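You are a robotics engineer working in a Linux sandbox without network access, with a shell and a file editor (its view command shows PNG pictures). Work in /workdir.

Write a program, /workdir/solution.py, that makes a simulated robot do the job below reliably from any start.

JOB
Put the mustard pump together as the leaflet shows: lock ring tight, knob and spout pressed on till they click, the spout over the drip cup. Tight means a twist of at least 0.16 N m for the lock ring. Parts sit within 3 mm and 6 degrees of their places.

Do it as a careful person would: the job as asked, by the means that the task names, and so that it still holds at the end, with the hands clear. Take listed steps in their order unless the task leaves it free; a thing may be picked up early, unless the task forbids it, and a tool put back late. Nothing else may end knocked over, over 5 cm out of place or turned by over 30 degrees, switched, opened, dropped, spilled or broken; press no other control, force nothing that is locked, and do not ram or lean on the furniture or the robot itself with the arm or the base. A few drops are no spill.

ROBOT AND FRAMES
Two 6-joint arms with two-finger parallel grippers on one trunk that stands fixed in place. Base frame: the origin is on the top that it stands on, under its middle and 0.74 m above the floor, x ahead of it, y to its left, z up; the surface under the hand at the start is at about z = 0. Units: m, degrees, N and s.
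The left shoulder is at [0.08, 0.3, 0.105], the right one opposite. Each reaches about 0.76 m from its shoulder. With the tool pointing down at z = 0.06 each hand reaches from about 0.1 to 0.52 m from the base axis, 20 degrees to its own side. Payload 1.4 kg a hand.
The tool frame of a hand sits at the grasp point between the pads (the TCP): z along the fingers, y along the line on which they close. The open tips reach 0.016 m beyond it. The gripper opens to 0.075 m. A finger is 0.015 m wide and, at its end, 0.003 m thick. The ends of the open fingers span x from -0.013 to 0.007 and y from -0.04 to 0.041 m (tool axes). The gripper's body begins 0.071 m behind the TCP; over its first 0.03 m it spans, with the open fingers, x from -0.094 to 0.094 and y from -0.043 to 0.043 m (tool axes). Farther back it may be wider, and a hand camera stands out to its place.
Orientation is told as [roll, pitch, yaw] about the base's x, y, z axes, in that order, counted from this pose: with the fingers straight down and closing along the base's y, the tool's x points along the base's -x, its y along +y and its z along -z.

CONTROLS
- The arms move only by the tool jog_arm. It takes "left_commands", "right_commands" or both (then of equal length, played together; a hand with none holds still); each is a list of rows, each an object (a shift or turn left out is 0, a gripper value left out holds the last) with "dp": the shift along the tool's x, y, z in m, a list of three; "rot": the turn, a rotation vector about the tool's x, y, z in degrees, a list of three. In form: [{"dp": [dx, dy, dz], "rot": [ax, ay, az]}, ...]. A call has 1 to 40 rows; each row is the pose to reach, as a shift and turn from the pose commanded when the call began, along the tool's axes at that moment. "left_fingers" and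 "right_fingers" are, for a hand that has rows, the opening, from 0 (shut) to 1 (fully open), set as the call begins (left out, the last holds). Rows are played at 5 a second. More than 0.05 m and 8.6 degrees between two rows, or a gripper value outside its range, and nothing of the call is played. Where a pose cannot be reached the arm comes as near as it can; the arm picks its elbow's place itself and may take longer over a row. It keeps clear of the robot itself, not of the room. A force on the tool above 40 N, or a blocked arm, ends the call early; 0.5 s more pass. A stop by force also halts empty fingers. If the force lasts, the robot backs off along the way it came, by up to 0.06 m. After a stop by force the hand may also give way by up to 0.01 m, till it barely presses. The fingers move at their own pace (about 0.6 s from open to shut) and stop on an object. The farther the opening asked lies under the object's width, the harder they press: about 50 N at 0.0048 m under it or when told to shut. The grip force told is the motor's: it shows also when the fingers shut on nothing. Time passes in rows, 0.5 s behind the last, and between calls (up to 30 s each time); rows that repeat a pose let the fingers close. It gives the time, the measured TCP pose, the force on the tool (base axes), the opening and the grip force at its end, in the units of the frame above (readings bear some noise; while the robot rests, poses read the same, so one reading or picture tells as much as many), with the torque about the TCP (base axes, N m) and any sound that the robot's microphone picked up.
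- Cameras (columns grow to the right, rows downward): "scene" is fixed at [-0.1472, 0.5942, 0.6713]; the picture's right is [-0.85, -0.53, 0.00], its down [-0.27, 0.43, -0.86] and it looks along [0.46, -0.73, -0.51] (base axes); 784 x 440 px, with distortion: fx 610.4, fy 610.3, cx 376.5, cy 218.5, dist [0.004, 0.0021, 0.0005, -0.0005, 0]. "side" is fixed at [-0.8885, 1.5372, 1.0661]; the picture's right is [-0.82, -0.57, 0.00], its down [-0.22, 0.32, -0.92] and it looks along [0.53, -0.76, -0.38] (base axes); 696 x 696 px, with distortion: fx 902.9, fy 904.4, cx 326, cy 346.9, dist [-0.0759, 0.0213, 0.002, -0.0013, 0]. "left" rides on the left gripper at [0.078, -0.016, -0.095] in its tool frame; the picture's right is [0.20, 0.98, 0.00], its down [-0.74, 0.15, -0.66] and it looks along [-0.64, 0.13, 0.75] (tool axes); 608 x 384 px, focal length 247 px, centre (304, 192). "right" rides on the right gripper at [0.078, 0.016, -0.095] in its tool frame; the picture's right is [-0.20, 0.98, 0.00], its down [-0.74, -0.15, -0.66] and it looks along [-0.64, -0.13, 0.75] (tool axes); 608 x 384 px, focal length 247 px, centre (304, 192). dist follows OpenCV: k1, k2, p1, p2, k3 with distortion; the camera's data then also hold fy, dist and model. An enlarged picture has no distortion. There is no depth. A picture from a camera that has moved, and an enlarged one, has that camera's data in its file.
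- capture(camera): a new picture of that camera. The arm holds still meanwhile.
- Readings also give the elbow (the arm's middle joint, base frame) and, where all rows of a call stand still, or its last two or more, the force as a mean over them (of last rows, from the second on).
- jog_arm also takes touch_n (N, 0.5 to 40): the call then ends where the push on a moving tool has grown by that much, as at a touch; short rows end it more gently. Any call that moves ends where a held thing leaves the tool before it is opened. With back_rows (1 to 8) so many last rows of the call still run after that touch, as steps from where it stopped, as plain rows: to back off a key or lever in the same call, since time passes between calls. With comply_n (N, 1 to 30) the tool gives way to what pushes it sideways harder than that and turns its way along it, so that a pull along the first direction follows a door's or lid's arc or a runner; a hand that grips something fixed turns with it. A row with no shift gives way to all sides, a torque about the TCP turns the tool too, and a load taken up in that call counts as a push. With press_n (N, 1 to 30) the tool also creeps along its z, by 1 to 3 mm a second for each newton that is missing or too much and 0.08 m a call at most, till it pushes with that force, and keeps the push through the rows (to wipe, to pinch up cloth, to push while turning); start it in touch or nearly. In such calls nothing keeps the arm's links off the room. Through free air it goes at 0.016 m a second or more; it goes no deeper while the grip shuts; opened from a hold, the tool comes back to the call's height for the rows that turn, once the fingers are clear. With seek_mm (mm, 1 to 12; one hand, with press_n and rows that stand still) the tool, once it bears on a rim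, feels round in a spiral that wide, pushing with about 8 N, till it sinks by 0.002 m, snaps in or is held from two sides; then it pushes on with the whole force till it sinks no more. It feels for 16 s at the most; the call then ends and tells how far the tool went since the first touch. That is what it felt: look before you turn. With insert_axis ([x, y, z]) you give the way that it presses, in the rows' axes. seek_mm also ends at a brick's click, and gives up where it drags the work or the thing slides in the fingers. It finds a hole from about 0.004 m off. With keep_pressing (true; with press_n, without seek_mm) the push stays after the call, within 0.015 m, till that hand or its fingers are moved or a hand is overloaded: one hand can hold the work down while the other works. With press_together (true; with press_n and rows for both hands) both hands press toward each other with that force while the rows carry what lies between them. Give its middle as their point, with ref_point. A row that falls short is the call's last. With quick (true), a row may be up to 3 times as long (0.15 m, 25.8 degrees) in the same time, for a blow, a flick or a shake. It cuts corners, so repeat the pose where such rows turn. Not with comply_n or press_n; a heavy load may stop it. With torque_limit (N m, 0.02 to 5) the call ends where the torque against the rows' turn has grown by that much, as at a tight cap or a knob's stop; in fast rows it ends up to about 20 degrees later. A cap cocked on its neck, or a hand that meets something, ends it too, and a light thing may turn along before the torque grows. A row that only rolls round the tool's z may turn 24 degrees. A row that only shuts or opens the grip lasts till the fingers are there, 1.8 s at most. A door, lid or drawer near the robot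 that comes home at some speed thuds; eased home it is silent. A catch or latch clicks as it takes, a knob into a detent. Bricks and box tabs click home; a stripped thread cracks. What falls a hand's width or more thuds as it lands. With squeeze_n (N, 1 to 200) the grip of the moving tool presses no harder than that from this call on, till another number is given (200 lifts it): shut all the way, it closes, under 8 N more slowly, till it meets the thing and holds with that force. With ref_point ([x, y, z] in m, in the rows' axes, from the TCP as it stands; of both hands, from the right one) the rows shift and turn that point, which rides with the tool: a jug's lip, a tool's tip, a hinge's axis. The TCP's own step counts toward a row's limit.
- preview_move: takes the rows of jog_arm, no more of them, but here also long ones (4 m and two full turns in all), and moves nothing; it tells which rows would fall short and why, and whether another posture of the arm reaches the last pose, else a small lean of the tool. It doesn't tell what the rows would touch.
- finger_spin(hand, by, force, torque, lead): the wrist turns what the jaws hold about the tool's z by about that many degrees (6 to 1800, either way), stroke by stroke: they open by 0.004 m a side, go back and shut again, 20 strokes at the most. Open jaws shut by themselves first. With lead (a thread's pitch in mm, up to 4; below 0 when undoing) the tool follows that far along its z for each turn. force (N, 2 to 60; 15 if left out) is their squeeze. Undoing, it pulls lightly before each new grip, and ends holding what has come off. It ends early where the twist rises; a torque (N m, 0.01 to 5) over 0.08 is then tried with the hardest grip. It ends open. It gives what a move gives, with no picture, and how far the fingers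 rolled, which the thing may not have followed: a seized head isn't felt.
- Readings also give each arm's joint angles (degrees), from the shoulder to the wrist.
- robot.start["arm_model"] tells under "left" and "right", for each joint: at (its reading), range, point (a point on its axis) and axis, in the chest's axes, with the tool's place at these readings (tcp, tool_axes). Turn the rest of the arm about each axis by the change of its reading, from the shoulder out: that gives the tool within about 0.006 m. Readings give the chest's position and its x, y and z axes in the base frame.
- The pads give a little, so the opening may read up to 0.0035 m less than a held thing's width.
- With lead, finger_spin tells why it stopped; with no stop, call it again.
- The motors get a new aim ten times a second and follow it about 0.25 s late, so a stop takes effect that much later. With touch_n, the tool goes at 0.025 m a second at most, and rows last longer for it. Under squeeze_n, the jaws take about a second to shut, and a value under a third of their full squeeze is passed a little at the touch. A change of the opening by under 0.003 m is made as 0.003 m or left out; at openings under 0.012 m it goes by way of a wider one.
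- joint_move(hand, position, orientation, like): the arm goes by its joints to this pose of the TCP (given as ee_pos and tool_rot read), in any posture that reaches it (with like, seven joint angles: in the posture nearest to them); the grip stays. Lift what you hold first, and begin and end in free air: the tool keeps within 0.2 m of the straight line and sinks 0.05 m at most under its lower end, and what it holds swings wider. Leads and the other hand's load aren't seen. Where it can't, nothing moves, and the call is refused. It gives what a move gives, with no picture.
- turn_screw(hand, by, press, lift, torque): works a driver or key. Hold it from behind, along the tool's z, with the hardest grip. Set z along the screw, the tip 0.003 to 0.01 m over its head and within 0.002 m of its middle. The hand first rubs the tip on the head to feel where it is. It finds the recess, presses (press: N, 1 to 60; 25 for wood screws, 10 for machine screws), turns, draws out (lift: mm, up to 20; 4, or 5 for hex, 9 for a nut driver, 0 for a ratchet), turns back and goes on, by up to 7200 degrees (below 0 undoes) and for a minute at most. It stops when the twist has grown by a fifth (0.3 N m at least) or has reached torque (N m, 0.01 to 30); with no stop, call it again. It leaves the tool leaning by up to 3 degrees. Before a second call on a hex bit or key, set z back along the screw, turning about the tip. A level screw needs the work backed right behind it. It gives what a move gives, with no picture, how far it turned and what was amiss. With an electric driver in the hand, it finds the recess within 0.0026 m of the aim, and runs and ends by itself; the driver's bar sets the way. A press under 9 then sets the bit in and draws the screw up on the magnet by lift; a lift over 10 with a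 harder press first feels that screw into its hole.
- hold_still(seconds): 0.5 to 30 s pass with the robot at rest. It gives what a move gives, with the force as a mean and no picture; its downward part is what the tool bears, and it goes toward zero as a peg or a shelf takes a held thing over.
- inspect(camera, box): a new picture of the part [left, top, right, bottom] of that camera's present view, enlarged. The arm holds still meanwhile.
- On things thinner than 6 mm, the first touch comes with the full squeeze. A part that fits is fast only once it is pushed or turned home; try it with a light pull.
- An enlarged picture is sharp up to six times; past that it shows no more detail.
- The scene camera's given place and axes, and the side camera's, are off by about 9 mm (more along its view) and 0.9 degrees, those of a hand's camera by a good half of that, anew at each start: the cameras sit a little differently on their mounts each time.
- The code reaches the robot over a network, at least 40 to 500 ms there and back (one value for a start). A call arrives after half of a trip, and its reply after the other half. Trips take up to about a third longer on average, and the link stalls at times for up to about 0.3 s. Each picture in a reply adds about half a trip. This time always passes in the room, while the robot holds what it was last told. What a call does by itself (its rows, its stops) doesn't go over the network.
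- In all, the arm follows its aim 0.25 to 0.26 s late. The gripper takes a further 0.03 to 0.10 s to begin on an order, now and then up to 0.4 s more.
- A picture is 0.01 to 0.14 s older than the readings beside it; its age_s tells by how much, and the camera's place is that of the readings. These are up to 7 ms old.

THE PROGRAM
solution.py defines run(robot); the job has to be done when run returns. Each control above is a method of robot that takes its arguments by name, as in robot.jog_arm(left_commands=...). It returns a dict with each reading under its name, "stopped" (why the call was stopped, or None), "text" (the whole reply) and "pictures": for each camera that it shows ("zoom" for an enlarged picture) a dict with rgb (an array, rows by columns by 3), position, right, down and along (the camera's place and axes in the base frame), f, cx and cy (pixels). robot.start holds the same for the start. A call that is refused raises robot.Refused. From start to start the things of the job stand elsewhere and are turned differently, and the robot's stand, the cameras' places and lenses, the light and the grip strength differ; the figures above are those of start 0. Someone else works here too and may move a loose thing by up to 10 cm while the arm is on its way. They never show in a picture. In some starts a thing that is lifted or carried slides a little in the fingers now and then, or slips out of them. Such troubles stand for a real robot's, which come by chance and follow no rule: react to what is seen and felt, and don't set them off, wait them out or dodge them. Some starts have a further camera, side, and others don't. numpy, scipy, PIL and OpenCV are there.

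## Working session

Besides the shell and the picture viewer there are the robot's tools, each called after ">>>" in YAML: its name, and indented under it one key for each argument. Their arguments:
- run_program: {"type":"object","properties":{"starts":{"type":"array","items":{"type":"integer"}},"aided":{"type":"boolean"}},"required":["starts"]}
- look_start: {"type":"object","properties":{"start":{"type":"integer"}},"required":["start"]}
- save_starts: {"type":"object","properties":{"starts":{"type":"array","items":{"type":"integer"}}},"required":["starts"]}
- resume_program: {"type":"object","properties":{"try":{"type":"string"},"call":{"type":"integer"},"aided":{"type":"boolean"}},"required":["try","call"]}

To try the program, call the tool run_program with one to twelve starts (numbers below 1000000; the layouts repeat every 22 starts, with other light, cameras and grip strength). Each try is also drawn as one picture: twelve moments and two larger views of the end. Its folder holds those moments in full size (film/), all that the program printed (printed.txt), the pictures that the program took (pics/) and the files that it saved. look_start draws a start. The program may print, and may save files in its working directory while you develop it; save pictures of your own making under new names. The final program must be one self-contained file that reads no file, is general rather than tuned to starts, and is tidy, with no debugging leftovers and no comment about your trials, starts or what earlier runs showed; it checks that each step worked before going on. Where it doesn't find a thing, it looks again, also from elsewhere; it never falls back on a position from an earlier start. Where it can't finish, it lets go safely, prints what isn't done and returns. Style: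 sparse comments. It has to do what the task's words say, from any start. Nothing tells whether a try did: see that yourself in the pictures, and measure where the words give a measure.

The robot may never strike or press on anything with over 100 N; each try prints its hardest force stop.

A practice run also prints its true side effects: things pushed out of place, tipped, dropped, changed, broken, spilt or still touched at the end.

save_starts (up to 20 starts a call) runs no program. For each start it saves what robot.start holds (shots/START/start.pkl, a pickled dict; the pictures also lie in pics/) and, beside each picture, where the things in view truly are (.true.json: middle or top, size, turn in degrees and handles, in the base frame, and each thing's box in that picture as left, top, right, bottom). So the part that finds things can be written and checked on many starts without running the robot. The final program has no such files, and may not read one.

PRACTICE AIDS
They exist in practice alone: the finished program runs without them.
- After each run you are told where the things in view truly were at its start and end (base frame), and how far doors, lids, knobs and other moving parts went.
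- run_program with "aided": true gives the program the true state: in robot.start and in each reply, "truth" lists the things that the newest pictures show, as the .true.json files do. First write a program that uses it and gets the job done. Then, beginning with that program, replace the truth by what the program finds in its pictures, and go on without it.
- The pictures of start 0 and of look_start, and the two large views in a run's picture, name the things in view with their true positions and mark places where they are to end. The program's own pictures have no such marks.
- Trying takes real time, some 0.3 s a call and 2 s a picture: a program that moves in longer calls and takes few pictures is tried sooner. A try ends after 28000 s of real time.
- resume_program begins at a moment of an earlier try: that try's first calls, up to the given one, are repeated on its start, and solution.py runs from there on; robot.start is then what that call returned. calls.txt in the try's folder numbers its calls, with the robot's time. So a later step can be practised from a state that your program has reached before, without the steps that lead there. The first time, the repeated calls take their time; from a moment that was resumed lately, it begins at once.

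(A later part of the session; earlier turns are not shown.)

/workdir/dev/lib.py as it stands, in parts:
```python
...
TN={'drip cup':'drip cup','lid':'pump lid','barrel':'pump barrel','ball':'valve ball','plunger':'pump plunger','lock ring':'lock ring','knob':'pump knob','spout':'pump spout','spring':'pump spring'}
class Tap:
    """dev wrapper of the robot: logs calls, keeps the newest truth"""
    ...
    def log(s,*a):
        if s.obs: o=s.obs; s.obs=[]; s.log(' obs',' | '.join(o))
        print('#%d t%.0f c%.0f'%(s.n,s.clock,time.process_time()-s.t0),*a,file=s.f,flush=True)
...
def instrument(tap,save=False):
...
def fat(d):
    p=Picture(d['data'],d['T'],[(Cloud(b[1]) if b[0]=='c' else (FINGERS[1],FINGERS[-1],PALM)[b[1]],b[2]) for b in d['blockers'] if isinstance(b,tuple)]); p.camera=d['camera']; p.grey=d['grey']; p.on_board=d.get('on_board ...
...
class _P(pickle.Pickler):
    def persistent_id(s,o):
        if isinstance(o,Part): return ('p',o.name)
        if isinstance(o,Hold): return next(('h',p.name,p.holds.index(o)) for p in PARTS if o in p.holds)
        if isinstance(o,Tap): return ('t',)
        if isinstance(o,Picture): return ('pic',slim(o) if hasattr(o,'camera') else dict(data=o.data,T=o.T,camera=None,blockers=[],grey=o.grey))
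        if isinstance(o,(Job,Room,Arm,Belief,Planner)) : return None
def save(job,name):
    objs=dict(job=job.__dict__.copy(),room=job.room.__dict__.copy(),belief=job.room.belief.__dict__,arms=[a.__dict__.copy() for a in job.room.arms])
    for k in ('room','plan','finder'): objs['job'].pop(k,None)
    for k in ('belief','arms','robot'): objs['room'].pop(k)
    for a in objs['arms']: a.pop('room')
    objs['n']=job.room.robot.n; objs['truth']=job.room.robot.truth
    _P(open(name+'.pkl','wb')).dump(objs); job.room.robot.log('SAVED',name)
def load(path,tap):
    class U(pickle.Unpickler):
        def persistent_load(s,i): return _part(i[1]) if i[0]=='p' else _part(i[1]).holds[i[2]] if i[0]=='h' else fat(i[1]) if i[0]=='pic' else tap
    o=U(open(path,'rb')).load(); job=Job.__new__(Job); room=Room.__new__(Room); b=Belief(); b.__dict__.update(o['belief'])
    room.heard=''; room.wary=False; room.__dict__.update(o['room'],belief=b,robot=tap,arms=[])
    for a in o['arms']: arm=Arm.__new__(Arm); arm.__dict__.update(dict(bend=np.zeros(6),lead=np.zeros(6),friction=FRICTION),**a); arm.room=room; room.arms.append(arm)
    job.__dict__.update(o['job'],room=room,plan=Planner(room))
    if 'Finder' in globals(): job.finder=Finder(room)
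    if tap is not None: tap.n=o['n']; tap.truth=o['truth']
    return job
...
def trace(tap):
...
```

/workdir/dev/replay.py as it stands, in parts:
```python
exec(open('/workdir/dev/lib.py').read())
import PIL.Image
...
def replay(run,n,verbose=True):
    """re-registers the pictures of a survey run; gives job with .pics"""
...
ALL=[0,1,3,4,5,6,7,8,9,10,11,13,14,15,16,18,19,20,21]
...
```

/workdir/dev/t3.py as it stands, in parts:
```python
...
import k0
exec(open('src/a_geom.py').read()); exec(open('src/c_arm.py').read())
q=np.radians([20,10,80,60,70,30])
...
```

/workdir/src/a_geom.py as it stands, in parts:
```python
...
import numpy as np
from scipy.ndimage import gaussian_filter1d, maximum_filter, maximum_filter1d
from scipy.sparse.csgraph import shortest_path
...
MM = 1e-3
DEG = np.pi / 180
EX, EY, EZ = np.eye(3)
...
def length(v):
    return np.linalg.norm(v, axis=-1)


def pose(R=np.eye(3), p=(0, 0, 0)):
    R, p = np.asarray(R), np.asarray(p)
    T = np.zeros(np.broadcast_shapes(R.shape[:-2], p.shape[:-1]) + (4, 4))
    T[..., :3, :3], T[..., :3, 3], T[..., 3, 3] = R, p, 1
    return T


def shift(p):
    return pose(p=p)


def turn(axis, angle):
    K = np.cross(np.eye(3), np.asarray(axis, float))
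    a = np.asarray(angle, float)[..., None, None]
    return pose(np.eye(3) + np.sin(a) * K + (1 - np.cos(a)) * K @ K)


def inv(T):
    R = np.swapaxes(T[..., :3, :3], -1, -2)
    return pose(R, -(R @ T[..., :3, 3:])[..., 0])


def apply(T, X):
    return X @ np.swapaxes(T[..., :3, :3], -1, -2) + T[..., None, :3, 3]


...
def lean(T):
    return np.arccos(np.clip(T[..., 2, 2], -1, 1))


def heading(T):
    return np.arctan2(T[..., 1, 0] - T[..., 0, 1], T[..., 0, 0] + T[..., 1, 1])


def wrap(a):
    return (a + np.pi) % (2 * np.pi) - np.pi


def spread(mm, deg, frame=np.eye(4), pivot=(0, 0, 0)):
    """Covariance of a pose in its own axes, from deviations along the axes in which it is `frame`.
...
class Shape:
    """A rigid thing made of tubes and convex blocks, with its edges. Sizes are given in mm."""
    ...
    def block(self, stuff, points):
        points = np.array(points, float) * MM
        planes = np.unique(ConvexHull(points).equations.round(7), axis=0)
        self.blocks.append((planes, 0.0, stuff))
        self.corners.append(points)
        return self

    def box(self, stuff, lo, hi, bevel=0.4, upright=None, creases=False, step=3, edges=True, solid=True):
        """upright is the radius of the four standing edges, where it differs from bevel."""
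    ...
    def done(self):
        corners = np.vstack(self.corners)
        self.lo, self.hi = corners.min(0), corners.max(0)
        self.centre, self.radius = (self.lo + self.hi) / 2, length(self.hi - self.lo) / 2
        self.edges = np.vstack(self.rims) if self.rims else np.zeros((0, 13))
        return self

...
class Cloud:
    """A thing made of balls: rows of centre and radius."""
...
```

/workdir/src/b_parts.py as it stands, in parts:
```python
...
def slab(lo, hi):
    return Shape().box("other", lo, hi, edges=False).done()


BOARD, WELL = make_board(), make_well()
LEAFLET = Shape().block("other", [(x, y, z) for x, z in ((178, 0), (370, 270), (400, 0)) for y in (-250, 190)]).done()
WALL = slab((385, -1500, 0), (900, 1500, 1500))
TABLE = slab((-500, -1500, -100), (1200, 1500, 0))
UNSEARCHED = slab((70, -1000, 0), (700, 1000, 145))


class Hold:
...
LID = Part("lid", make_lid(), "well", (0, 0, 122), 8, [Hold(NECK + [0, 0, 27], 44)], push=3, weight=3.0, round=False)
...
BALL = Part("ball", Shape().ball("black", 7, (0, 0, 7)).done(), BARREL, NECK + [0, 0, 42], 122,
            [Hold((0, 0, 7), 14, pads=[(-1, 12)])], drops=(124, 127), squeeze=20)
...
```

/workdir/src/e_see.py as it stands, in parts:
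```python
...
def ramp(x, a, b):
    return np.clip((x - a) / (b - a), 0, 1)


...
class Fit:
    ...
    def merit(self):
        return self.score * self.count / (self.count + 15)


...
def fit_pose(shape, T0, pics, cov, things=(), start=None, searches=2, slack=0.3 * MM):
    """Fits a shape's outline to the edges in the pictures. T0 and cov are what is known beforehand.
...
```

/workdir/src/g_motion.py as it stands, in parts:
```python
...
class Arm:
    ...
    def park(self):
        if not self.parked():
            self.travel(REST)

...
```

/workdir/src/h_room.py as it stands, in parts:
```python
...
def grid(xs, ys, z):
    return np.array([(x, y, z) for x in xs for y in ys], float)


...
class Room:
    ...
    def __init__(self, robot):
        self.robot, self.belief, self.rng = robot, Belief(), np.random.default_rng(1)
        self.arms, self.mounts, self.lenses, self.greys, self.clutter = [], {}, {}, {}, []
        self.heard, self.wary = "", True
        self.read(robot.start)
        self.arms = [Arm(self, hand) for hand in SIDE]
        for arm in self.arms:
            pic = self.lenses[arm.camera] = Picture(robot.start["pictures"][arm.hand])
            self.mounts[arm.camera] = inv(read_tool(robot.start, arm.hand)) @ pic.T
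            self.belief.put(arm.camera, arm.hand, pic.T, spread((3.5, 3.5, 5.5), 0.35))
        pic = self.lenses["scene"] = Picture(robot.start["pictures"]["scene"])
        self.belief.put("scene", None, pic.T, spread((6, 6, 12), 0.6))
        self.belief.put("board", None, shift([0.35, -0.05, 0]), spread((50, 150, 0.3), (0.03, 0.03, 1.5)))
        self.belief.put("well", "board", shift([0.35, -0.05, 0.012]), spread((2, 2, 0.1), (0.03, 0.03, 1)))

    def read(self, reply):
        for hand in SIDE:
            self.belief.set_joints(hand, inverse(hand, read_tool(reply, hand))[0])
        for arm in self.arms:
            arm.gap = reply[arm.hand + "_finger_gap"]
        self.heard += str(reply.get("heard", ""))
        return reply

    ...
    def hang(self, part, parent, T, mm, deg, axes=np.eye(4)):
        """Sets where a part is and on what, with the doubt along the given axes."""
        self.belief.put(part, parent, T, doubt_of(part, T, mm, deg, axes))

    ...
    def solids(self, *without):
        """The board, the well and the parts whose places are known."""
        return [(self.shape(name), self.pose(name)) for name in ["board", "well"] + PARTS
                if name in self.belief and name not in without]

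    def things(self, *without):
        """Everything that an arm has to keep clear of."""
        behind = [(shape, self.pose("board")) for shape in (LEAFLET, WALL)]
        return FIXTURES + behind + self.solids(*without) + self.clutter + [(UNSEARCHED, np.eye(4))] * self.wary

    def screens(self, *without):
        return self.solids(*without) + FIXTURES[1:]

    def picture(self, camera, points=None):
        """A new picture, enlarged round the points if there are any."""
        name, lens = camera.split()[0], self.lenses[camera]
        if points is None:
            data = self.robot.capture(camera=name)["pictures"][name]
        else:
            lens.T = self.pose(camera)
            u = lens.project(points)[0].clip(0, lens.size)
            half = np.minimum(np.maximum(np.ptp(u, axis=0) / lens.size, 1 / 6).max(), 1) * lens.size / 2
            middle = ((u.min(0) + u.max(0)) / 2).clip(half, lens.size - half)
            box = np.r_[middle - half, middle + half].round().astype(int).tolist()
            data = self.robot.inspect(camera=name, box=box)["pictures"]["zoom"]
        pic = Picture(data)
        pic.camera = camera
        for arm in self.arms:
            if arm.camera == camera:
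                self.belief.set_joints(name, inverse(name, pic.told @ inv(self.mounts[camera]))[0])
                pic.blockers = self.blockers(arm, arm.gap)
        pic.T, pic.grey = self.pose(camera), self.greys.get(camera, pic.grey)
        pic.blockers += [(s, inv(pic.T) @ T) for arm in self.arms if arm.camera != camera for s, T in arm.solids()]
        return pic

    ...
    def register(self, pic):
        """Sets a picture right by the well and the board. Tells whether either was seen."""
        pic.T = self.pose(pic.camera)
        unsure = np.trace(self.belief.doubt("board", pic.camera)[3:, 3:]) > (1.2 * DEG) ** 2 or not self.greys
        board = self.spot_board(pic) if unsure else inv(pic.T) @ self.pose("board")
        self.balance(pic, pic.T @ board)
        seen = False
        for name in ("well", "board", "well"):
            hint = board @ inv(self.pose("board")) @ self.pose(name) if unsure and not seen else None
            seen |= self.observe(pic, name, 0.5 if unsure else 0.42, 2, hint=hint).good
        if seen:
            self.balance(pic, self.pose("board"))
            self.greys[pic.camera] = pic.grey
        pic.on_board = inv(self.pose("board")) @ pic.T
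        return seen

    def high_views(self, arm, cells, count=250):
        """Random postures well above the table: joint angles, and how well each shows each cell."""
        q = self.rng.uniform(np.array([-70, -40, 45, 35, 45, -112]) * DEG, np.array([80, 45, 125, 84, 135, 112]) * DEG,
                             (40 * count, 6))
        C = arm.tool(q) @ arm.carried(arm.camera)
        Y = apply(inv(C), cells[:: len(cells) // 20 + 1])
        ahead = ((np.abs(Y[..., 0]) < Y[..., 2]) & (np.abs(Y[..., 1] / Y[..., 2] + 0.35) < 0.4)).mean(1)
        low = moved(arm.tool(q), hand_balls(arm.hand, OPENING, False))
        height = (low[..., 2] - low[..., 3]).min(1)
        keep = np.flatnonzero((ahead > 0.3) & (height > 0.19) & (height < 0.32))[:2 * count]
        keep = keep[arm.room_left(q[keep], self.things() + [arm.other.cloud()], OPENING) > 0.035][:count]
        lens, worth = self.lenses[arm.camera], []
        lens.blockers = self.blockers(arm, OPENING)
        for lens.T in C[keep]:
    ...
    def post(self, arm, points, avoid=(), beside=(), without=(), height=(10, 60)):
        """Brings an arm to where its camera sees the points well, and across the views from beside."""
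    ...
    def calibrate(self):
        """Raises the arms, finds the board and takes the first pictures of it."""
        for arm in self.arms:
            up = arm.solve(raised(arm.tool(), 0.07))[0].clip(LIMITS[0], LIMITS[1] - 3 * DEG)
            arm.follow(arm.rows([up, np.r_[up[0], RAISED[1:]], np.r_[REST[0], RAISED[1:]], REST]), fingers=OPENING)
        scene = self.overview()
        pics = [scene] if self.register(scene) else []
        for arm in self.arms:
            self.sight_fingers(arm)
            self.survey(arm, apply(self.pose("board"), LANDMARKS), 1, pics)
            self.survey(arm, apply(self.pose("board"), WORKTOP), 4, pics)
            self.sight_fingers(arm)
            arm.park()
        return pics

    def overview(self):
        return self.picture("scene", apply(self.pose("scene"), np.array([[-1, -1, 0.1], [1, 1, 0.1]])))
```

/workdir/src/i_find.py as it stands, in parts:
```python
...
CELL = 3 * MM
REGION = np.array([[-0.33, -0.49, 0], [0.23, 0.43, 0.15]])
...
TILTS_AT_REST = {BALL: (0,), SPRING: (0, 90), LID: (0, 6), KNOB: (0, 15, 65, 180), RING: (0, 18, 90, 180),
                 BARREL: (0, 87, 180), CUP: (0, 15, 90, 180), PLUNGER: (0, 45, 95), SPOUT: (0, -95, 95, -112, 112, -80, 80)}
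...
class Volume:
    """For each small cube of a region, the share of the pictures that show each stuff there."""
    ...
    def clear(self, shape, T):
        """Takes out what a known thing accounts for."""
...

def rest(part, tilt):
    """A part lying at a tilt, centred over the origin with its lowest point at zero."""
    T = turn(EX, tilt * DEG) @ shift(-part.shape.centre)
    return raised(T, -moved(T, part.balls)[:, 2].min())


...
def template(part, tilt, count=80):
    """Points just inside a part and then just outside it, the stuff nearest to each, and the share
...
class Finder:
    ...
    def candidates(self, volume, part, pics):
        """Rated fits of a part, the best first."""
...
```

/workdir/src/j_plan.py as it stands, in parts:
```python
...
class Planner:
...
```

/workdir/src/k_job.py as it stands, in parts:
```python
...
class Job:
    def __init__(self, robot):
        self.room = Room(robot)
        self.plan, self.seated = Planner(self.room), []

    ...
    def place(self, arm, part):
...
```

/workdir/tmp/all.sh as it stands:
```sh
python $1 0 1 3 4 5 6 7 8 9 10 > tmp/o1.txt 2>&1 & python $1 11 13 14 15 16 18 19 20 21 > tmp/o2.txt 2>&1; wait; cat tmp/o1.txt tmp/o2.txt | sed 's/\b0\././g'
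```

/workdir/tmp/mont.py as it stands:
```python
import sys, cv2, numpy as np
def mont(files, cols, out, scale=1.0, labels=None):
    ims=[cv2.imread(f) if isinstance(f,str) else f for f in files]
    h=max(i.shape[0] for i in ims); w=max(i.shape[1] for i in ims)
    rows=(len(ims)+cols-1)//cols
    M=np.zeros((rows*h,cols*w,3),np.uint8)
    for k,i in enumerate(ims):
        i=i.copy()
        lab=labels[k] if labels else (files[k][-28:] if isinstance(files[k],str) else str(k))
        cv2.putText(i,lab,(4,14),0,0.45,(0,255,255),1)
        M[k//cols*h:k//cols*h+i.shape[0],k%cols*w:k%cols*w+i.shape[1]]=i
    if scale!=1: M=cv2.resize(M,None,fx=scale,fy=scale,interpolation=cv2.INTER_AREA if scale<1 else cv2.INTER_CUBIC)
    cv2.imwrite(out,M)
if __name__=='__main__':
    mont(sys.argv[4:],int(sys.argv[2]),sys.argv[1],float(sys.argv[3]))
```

View /workdir/tmp/l5.jpg

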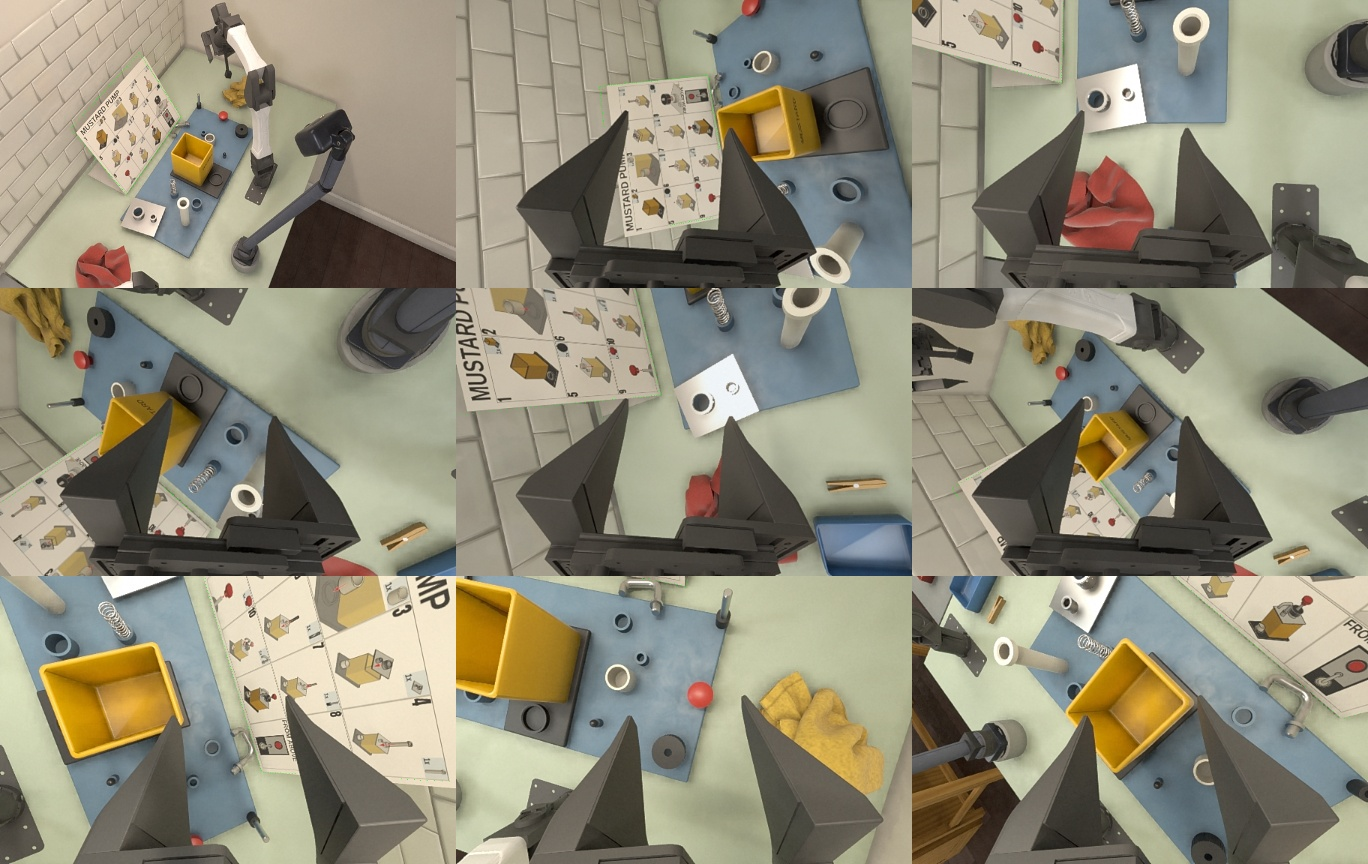

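```bash
cd /workdir; cat > tmp/l1.py <<'E'
exec(open('/workdir/dev/replay.py').read().split('if __name__')[0])
for n in [int(a) for a in sys.argv[1:]] or ALL:
  tap=type('T',(),{})(); job=load(f'dev/sv{n}.pkl',tap); room=job.room; B=room.pose('board'); off=B[:3,3]-np.r_[tap.truth['blue drying board']['centre'][:2],0]
  for p in job.pics: p.T=B@p.on_board
  out=[]
  for L,a in ((300,30),(306,30),(312,32)):
    CARD=Shape().box("white",(0,-210,0),(3,210,L),step=6).done()
    T0=B@shift([.186,0,0.003])@turn(EY,a*DEG); t0=time.time()
    cov=spread((7,30,.7),(0.05,0.1,1.5),inv(B)@T0)
    f=fit_pose(CARD,T0,job.pics,cov,room.screens('board'),searches=3,slack=2*MM)
    c=(inv(B)@f.T)[:3,3]*1e3; t=tap.truth.get('pump leaflet'); tc=(np.array(t['centre'])+off-B[:3,3])*1e3
    out.append('%.2f x%.0f dx%.0f dy%.0f yaw %.0f'%(f.score,c[0],tc[0]-c[0],tc[1]-c[1],heading(inv(B)@f.T)/DEG-t['yaw']-90))
  print(n,' | '.join(out))
E
sh tmp/all.sh tmp/l1.py
```

```text
0 .72 x191 dx96 dy-0 yaw 1 | .68 x191 dx96 dy-1 yaw 1 | .69 x192 dx95 dy1 yaw 0
1 .83 x177 dx97 dy-5 yaw -0 | .83 x178 dx96 dy-5 yaw -0 | .74 x177 dx97 dy-5 yaw -1
3 .93 x177 dx96 dy-1 yaw -0 | .83 x177 dx96 dy-1 yaw -0 | .71 x176 dx97 dy-1 yaw -1
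4 .86 x190 dx95 dy3 yaw 0 | .84 x190 dx95 dy3 yaw 0 | .79 x189 dx96 dy4 yaw -0
5 .81 x189 dx96 dy-1 yaw 0 | .82 x189 dx96 dy-0 yaw -0 | .71 x189 dx96 dy2 yaw -0
6 .74 x190 dx96 dy2 yaw -0 | .77 x190 dx96 dy2 yaw -0 | .69 x190 dx96 dy2 yaw -0
7 .78 x188 dx96 dy1 yaw 0 | .70 x188 dx96 dy1 yaw 0 | .56 x182 dx102 dy1 yaw 0
8 .86 x178 dx96 dy0 yaw -0 | .77 x178 dx96 dy1 yaw -0 | .58 x178 dx96 dy4 yaw -1
9 .87 x195 dx95 dy-1 yaw -0 | .82 x195 dx95 dy-1 yaw -0 | .77 x194 dx96 dy0 yaw -0
10 .94 x188 dx97 dy0 yaw -0 | .80 x188 dx97 dy0 yaw -0 | .70 x187 dx98 dy1 yaw 0
11 .81 x189 dx96 dy1 yaw 0 | .74 x189 dx96 dy1 yaw 0 | .57 x186 dx99 dy0 yaw -1
13 .89 x172 dx96 dy-0 yaw 0 | .82 x172 dx96 dy0 yaw 0 | .70 x173 dx95 dy2 yaw 0
14 .79 x177 dx96 dy1 yaw 0 | .83 x177 dx96 dy1 yaw 0 | .77 x177 dx96 dy2 yaw 0
15 .96 x176 dx96 dy3 yaw 0 | .85 x176 dx96 dy3 yaw 0 | .74 x176 dx96 dy5 yaw 0
16 .76 x185 dx96 dy-1 yaw -0 | .71 x186 dx95 dy-1 yaw -0 | .59 x179 dx102 dy-1 yaw -1
18 .88 x180 dx96 dy-2 yaw -0 | .80 x180 dx96 dy-1 yaw 0 | .67 x180 dx96 dy0 yaw -0
19 .89 x188 dx97 dy1 yaw 0 | .78 x189 dx96 dy2 yaw 0 | .67 x188 dx97 dy3 yaw -0
20 .87 x189 dx96 dy1 yaw 0 | .83 x189 dx96 dy1 yaw 0 | .76 x189 dx96 dy3 yaw -0
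21 .80 x188 dx97 dy3 yaw 0 | .71 x188 dx97 dy3 yaw -0 | .57 x182 dx103 dy3 yaw -0
```

```bash
cd /workdir; python - <<'E'
import re
def sub(f,a,b):
    s=open(f).read(); assert s.count(a)==1,(f,a,s.count(a)); open(f,'w').write(s.replace(a,b))
sub('src/b_parts.py','''LEAFLET = Shape().block("other", [(x, y, z) for x, z in ((178, 0), (370, 270), (400, 0)) for y in (-250, 190)]).done()
''','''CARD = Shape().box("white", (0, -210, 0), (3, 210, 300), step=6).done()
LEAFLET, LEAFLET_ANYWHERE = slab((-1, -213, -3), (150, 213, 303)), slab((-15, -270, -3), (150, 270, 320))
LEAFLET_AT = shift([0.186, 0, 0.003]) @ turn(EY, 30 * DEG)
''')
sub('src/b_parts.py','''UNSEARCHED = slab((70, -1000, 0), (700, 1000, 145))
''','''UNSEARCHED = slab((70, -1000, 0), (700, 1000, 145))
OUTSKIRTS = [slab((-200, -1000, 0), (400, -490, 115)), slab((-200, 430, 0), (400, 1000, 55))]
''')
sub('src/h_room.py','''self.arms, self.mounts, self.lenses, self.greys, self.clutter = [], {}, {}, {}, []
        self.heard, self.wary = "", True''','''self.arms, self.mounts, self.lenses, self.greys = [], {}, {}, {}
        self.heard, self.wary, self.leaflet, self.cloths = "", True, (LEAFLET_ANYWHERE, LEAFLET_AT), []''')
sub('src/h_room.py','''        behind = [(shape, self.pose("board")) for shape in (LEAFLET, WALL)]
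        return FIXTURES + behind + self.solids(*without) + self.clutter + [(UNSEARCHED, np.eye(4))] * self.wary
''','''        B = self.pose("board")
        round_board = [(s, B @ T) for s, T in [self.leaflet] + self.cloths] + [(s, B) for s in [WALL] + OUTSKIRTS]
        return FIXTURES + round_board + self.solids(*without) + [(UNSEARCHED, np.eye(4))] * self.wary
''')
sub('src/h_room.py','''        pic.on_board = inv(self.pose("board")) @ pic.T
        return seen
''','''        pic.on_board = inv(self.pose("board")) @ pic.T
        return seen

    def placed(self, pics):
        """Brings earlier pictures up to date with the board's place."""
        for pic in pics:
            pic.T = self.pose("board") @ pic.on_board
        return pics

    def fit_leaflet(self, pics):
        B = self.pose("board")
        fit = fit_pose(CARD, B @ LEAFLET_AT, self.placed(pics), spread((7, 30, 0.7), (0.05, 0.1, 1.5), LEAFLET_AT),
                       self.screens("board"), searches=3, slack=2 * MM)
        if fit.score > 0.6:
            self.leaflet = LEAFLET, inv(B) @ fit.T
''')
sub('src/h_room.py','''        pic.blockers += [(s, inv(pic.T) @ T) for arm''','''        pic.on_board = inv(self.pose("board")) @ pic.T
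        pic.blockers += [(s, inv(pic.T) @ T) for arm''')
sub('src/h_room.py','''            arm.park()
        return pics
''','''            arm.park()
        self.fit_leaflet(pics)
        return pics
''')
sub('src/i_find.py','''

def rest(part, tilt):''','''
    def leads(self, count):
        """The spots where most is seen that nothing accounts for."""
        mass = gaussian_filter(ramp(self.share[:4, :, :, 1:9].max(0), 0.7, 0.95).mean(2), 6)
        i = np.argwhere((mass == maximum_filter(mass, 31)) & (mass > 0.03))
        return np.c_[self.lo[:2] + CELL * i, np.full(len(i), 0.02)][np.argsort(-mass[i[:, 0], i[:, 1]])[:count]]

    def cloths(self):
        """Balls that fill what is red or yellow and stands on the table."""
        solid = np.logical_and.accumulate(self.share[3:, ::5, ::5, 2::4].max(0) > 0.7, axis=2)
        X = self.lo + CELL * (np.argwhere(solid) * [5, 5, 4] + [0, 0, 2])
        return np.c_[X, np.full(len(X), 0.006)]


def rest(part, tilt):''')
sub('src/a_geom.py','from scipy.ndimage import gaussian_filter1d, maximum_filter, maximum_filter1d','from scipy.ndimage import gaussian_filter, gaussian_filter1d, maximum_filter')
s=open('src/i_find.py').read()
s+='''
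    def volume(self, pics, lo, hi):
        room, (leaflet, at) = self.room, self.room.leaflet
        B = room.pose("board")
        volume = Volume(room.placed(pics), lo, hi, room.screens("board"), (B @ at)[0, 3])
        for shape, T in room.solids() + [(leaflet, B @ at @ shift([0.004, 0, 0]))]:
            volume.clear(shape, T)
        return volume

    def look_closer(self, spot):
        """Enlarged pictures of a spot from three sides."""
        room, pics = self.room, []
        arm = room.arms[int(spot[1] < 0)]
        points = spot + np.vstack([grid((-0.06, 0.06), (-0.06, 0.06), z) for z in (-0.02, 0.04)])
        for _ in range(3):
            room.post(arm, points, beside=[pic.T[:3, 3] for pic in pics], height=(35, 80))
            if room.register(room.picture(arm.camera)):
                pics.append(room.picture(arm.camera, points))
        return pics
'''
open('src/i_find.py','w').write(s)
sub('src/k_job.py','self.plan, self.seated = Planner(self.room), []','self.plan, self.finder, self.seated = Planner(self.room), Finder(self.room), []')
sub('dev/lib.py',"room.heard=''; room.wary=False;","room.heard=''; room.wary=False; room.leaflet=(LEAFLET_ANYWHERE,LEAFLET_AT); room.cloths=[];")
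sub('dev/lib.py',"        if isinstance(o,Tap): return ('t',)","        if isinstance(o,Tap): return ('t',)\n        if o is LEAFLET or o is LEAFLET_ANYWHERE: return ('l',o is LEAFLET)")
sub('dev/lib.py',"fat(i[1]) if i[0]=='pic' else tap","fat(i[1]) if i[0]=='pic' else (LEAFLET_ANYWHERE,LEAFLET)[i[1]] if i[0]=='l' else tap")
E
cat > tmp/f2.py <<'E'
exec(open('/workdir/dev/replay.py').read().split('if __name__')[0])
for n in [int(a) for a in sys.argv[1:]] or ALL:
    tap=type('T',(),{})(); job=load(f'dev/sv{n}.pkl',tap); room=job.room; B=room.pose('board'); off=B[:3,3]-np.r_[tap.truth['blue drying board']['centre'][:2],0]
    room.fit_leaflet(job.pics); t0=time.time(); vol=job.finder.volume(job.pics,*(REGION+B[:3,3]*[1,1,0])); line=[]
    for part in TILTS_AT_REST:
        g=job.finder.candidates(vol,part,job.pics); t=tap.truth[TN[part.name]]
        D=lambda f: length(apply(f.T,part.shape.centre[None])[0]-off-t['centre'])*1e3
        ok=g and D(g[0][2])<13 and (part is BALL or abs(lean(g[0][2].T)/DEG-t['tilt'])<6)
        if ok and part is LID: ok=abs(wrap(heading(g[0][2].T)-(t['yaw']+90)*DEG))<.1
        if not ok or g[0][0]<1.1: print('  %-9s tilt %3d:'%(part.name,t['tilt']),' | '.join('%.2f %.2f d%.0f l%.0f'%(s,f.merit(),D(f),lean(f.T)/DEG) for s,tl,f in g[:3]))
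        if g and g[0][0]>1: room.hang(part,'board',g[0][2].T,2,2); vol.clear(part.shape,g[0][2].T)
    c=vol.cloths(); cb=apply(inv(B),c[:,:3])*1e3
    print('start',n,'%.0fs'%(time.time()-t0),'cloth',len(c),[ (int(k.sum()),np.abs(cb[k,1]).min().round(),cb[k,2].max().round()) for k in (cb[:,1]<0,cb[:,1]>0) if k.any()],'leads',(vol.leads(3)[:,:2]-B[:2,3]).round(2).tolist(),'spout',(np.array(t['centre'])+off-B[:3,3]).round(2)[:2],flush=True)
    job.vol=None; room.cloths=[(Cloud(c),inv(B))] if len(c) else []; room.wary=False; tap.n=0; tap.log=lambda *a:0; room.robot=Tap.__new__(Tap); room.robot.__dict__.update(n=0,truth=tap.truth,log=lambda *a:0); save(job,f'dev/fd{n}')
E
sh tmp/all.sh tmp/f2.py | sed 's/np.float64//g'
```

```text
  drip cup  tilt   0: 1.06 .53 d12 l3 | 1.01 .51 d11 l0 | .94 .50 d10 l179
start 0 18s cloth 500 [(366, (309.0), (114.0)), (134, (378.0), (102.0))] leads [[.07, .43], [-.01, .33], [-.03, -.32]] spout [ .02 -.12]
start 1 23s cloth 342 [(296, (310.0), (126.0)), (46, (381.0), (78.0))] leads [[.09, .42], [-.03, .32], [.16, -.15]] spout [-.03 -.2 ]
start 3 20s cloth 479 [(441, (385.0), (126.0)), (38, (395.0), (66.0))] leads [[.1, .43], [.11, .34], [-.16, -.2]] spout [ .01 -.17]
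start 4 22s cloth 475 [(423, (385.0), (126.0)), (52, (396.0), (102.0))] leads [[.09, .43], [-.28, .22], [.18, .11]] spout [-.01 -.11]
start 5 23s cloth 474 [(404, (309.0), (126.0)), (70, (383.0), (90.0))] leads [[.1, .43], [.17, -.15], [.11, .31]] spout [ .15 -.14]
  lid       tilt   0: .96 .47 d6 l0 | .85 .45 d9 l11 | .76 .23 d7 l1
start 6 34s cloth 468 [(407, (104.0), (138.0)), (61, (393.0), (138.0))] leads [[.09, .43], [.14, .26], [.17, -.12]] spout [ .12 -.29]
start 7 22s cloth 417 [(362, (385.0), (114.0)), (55, (395.0), (78.0))] leads [[.08, .42], [.09, .33], [-.33, -.31]] spout [ .12 -.18]
  spout     tilt  95: 1.24 .53 d4 l101 | 1.22 .53 d3 l95 | 1.19 .54 d3 l93
start 8 21s cloth 488 [(398, (385.0), (126.0)), (90, (380.0), (102.0))] leads [[.09, .42], [.1, .32], [-.33, -.27]] spout [-.01 -.24]
  plunger   tilt   0: 1.06 .44 d6 l1 | .71 .37 d253 l95 | .66 .28 d16 l38
  spout     tilt 108: .80 .32 d439 l1 | .76 .32 d665 l1 | .76 .33 d396 l1
start 9 23s cloth 554 [(433, (385.0), (114.0)), (121, (383.0), (138.0))] leads [[.1, .43], [.08, -.32], [.17, -.12]] spout [ .11 -.31]
start 10 19s cloth 477 [(390, (141.0), (126.0)), (87, (382.0), (90.0))] leads [[.1, .43], [-.33, .16], [.06, .31]] spout [ .01 -.12]
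  lock ring tilt  22: 1.27 .56 d1 l1 | 1.22 .57 d2 l5 | .89 .29 d8 l90
  spout     tilt 106: .82 .39 d55 l106 | .72 .32 d72 l115 | .68 .23 d184 l0
start 11 24s cloth 511 [(396, (385.0), (114.0)), (115, (380.0), (102.0))] leads [[.09, .43], [.17, .01], [.06, .31]] spout [.15 .03]
  spout     tilt 117: .67 .20 d329 l1 | .66 .32 d82 l77 | .64 .24 d330 l1
start 13 21s cloth 449 [(387, (385.0), (114.0)), (62, (395.0), (66.0))] leads [[.08, .43], [.15, -.26], [-.0, .31]] spout [ .15 -.24]
start 14 22s cloth 453 [(372, (385.0), (126.0)), (81, (378.0), (78.0))] leads [[.08, .42], [.08, .31], [.17, .15]] spout [ .01 -.17]
start 15 27s cloth 455 [(355, (385.0), (126.0)), (100, (379.0), (90.0))] leads [[.08, .43], [-.19, -.24], [.0, .31]] spout [ .01 -.17]
  lid       tilt   0: 1.08 .61 d6 l0 | 1.02 .64 d6 l1 | 1.00 .38 d6 l2
  plunger   tilt   0: 1.02 .45 d5 l1 | .78 .33 d13 l41 | .73 .27 d42 l95
start 16 21s cloth 364 [(334, (386.0), (114.0)), (30, (382.0), (42.0))] leads [[.15, .43], [.07, -.31], [-.17, -.22]] spout [-.02 -.18]
start 18 26s cloth 405 [(331, (310.0), (114.0)), (74, (381.0), (90.0))] leads [[.05, .43], [-.33, -.35], [.07, .33]] spout [-.03 -.21]
  lock ring tilt  21: 1.28 .49 d3 l1 | 1.23 .53 d3 l21 | .84 .33 d11 l180
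start 19 20s cloth 572 [(465, (310.0), (126.0)), (107, (380.0), (126.0))] leads [[.09, .43], [-.05, -.31], [.18, .17]] spout [.11 .08]
start 20 22s cloth 469 [(407, (339.0), (138.0)), (62, (382.0), (90.0))] leads [[.1, .43], [.09, .31], [-.1, -.3]] spout [ .03 -.17]
start 21 21s cloth 514 [(421, (310.0), (138.0)), (93, (381.0), (126.0))] leads [[.09, .43], [.07, .31], [-.33, -.29]] spout [ .04 -.12]
```

```bash
cd /workdir; cat > tmp/ed.py <<'E'
def sub(f,a,b,n=1):
    f=f if '/' in f else __import__('glob').glob('/workdir/src/%s*'%f)[0]
    s=open(f).read(); assert s.count(a)==n,(f,a,s.count(a)); open(f,'w').write(s.replace(a,b))
def cut(f,a,b,new):
    f=f if '/' in f else __import__('glob').glob('/workdir/src/%s*'%f)[0]
    s=open(f).read(); i=s.index(a); j=s.index(b,i+1) if b else len(s); open(f,'w').write(s[:i]+new+s[j:])
E
python - <<'E'
import sys; sys.path.insert(0,'/workdir/tmp'); from ed import *
cut('i_','    def leads(self','\n\ndef rest','''    def leads(self, part):
        """The spots where most of a part's stuff is seen that nothing accounts for."""
        seen = ramp(self.share[template(part, 0)[1][0], :, :, 1:9], 0.7, 0.95) * (self.views[:, :, 1:9] > 1.5)
        mass = gaussian_filter(seen.mean(2), 6, mode="constant")
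        i = np.argwhere((mass == maximum_filter(mass, 31)) & (mass > 0.01))
        return np.c_[self.lo[:2] + CELL * i, np.full(len(i), 0.02)][np.argsort(-mass[i[:, 0], i[:, 1]])]

    def cloths(self):
        """Balls that fill what is red or yellow and stands on the table."""
        coloured = (self.share[3:].max(0) > 0.7) & (self.views > 1.5)
        X = self.lo + CELL * (np.argwhere(np.logical_and.accumulate(coloured[::5, ::5, 2::4], axis=2)) * [5, 5, 4] + [0, 0, 2])
        return np.c_[X, np.full(len(X), 0.006)]
''')
E
cat > solution.py <<'E'
exec(open('/workdir/dev/lib.py').read())
def run(robot):
    tap=Tap(robot); instrument(tap,False); trace(tap); job=Job(tap); room=job.room; F=job.finder
    try:
        job.pics=room.calibrate(); save(job,'s_survey'); tap.log('pics',len(job.pics))
        B=room.pose('board'); vol=F.volume(job.pics,*(REGION+B[:3,3]*[1,1,0])); job.close=[]
        for part in TILTS_AT_REST:
            g=F.candidates(vol,part,job.pics); tap.log(part.name,[round(c[0],2) for c in g[:3]])
            if g and g[0][0]>1: room.hang(part,'board',g[0][2].T,2,2); vol.clear(part.shape,g[0][2].T)
        for part in PARTS:
            if part not in room.belief:
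                tap.log('leads',part.name,vol.leads(part)[:4]-B[:3,3])
                for spot in vol.leads(part)[:2]: job.close.append((part,spot,F.look_closer(spot)))
        save(job,'s_close')
    except Failed as e: print('FAILED',e); tap.log('FAILED',e)
E
```

```text
(no output)
```

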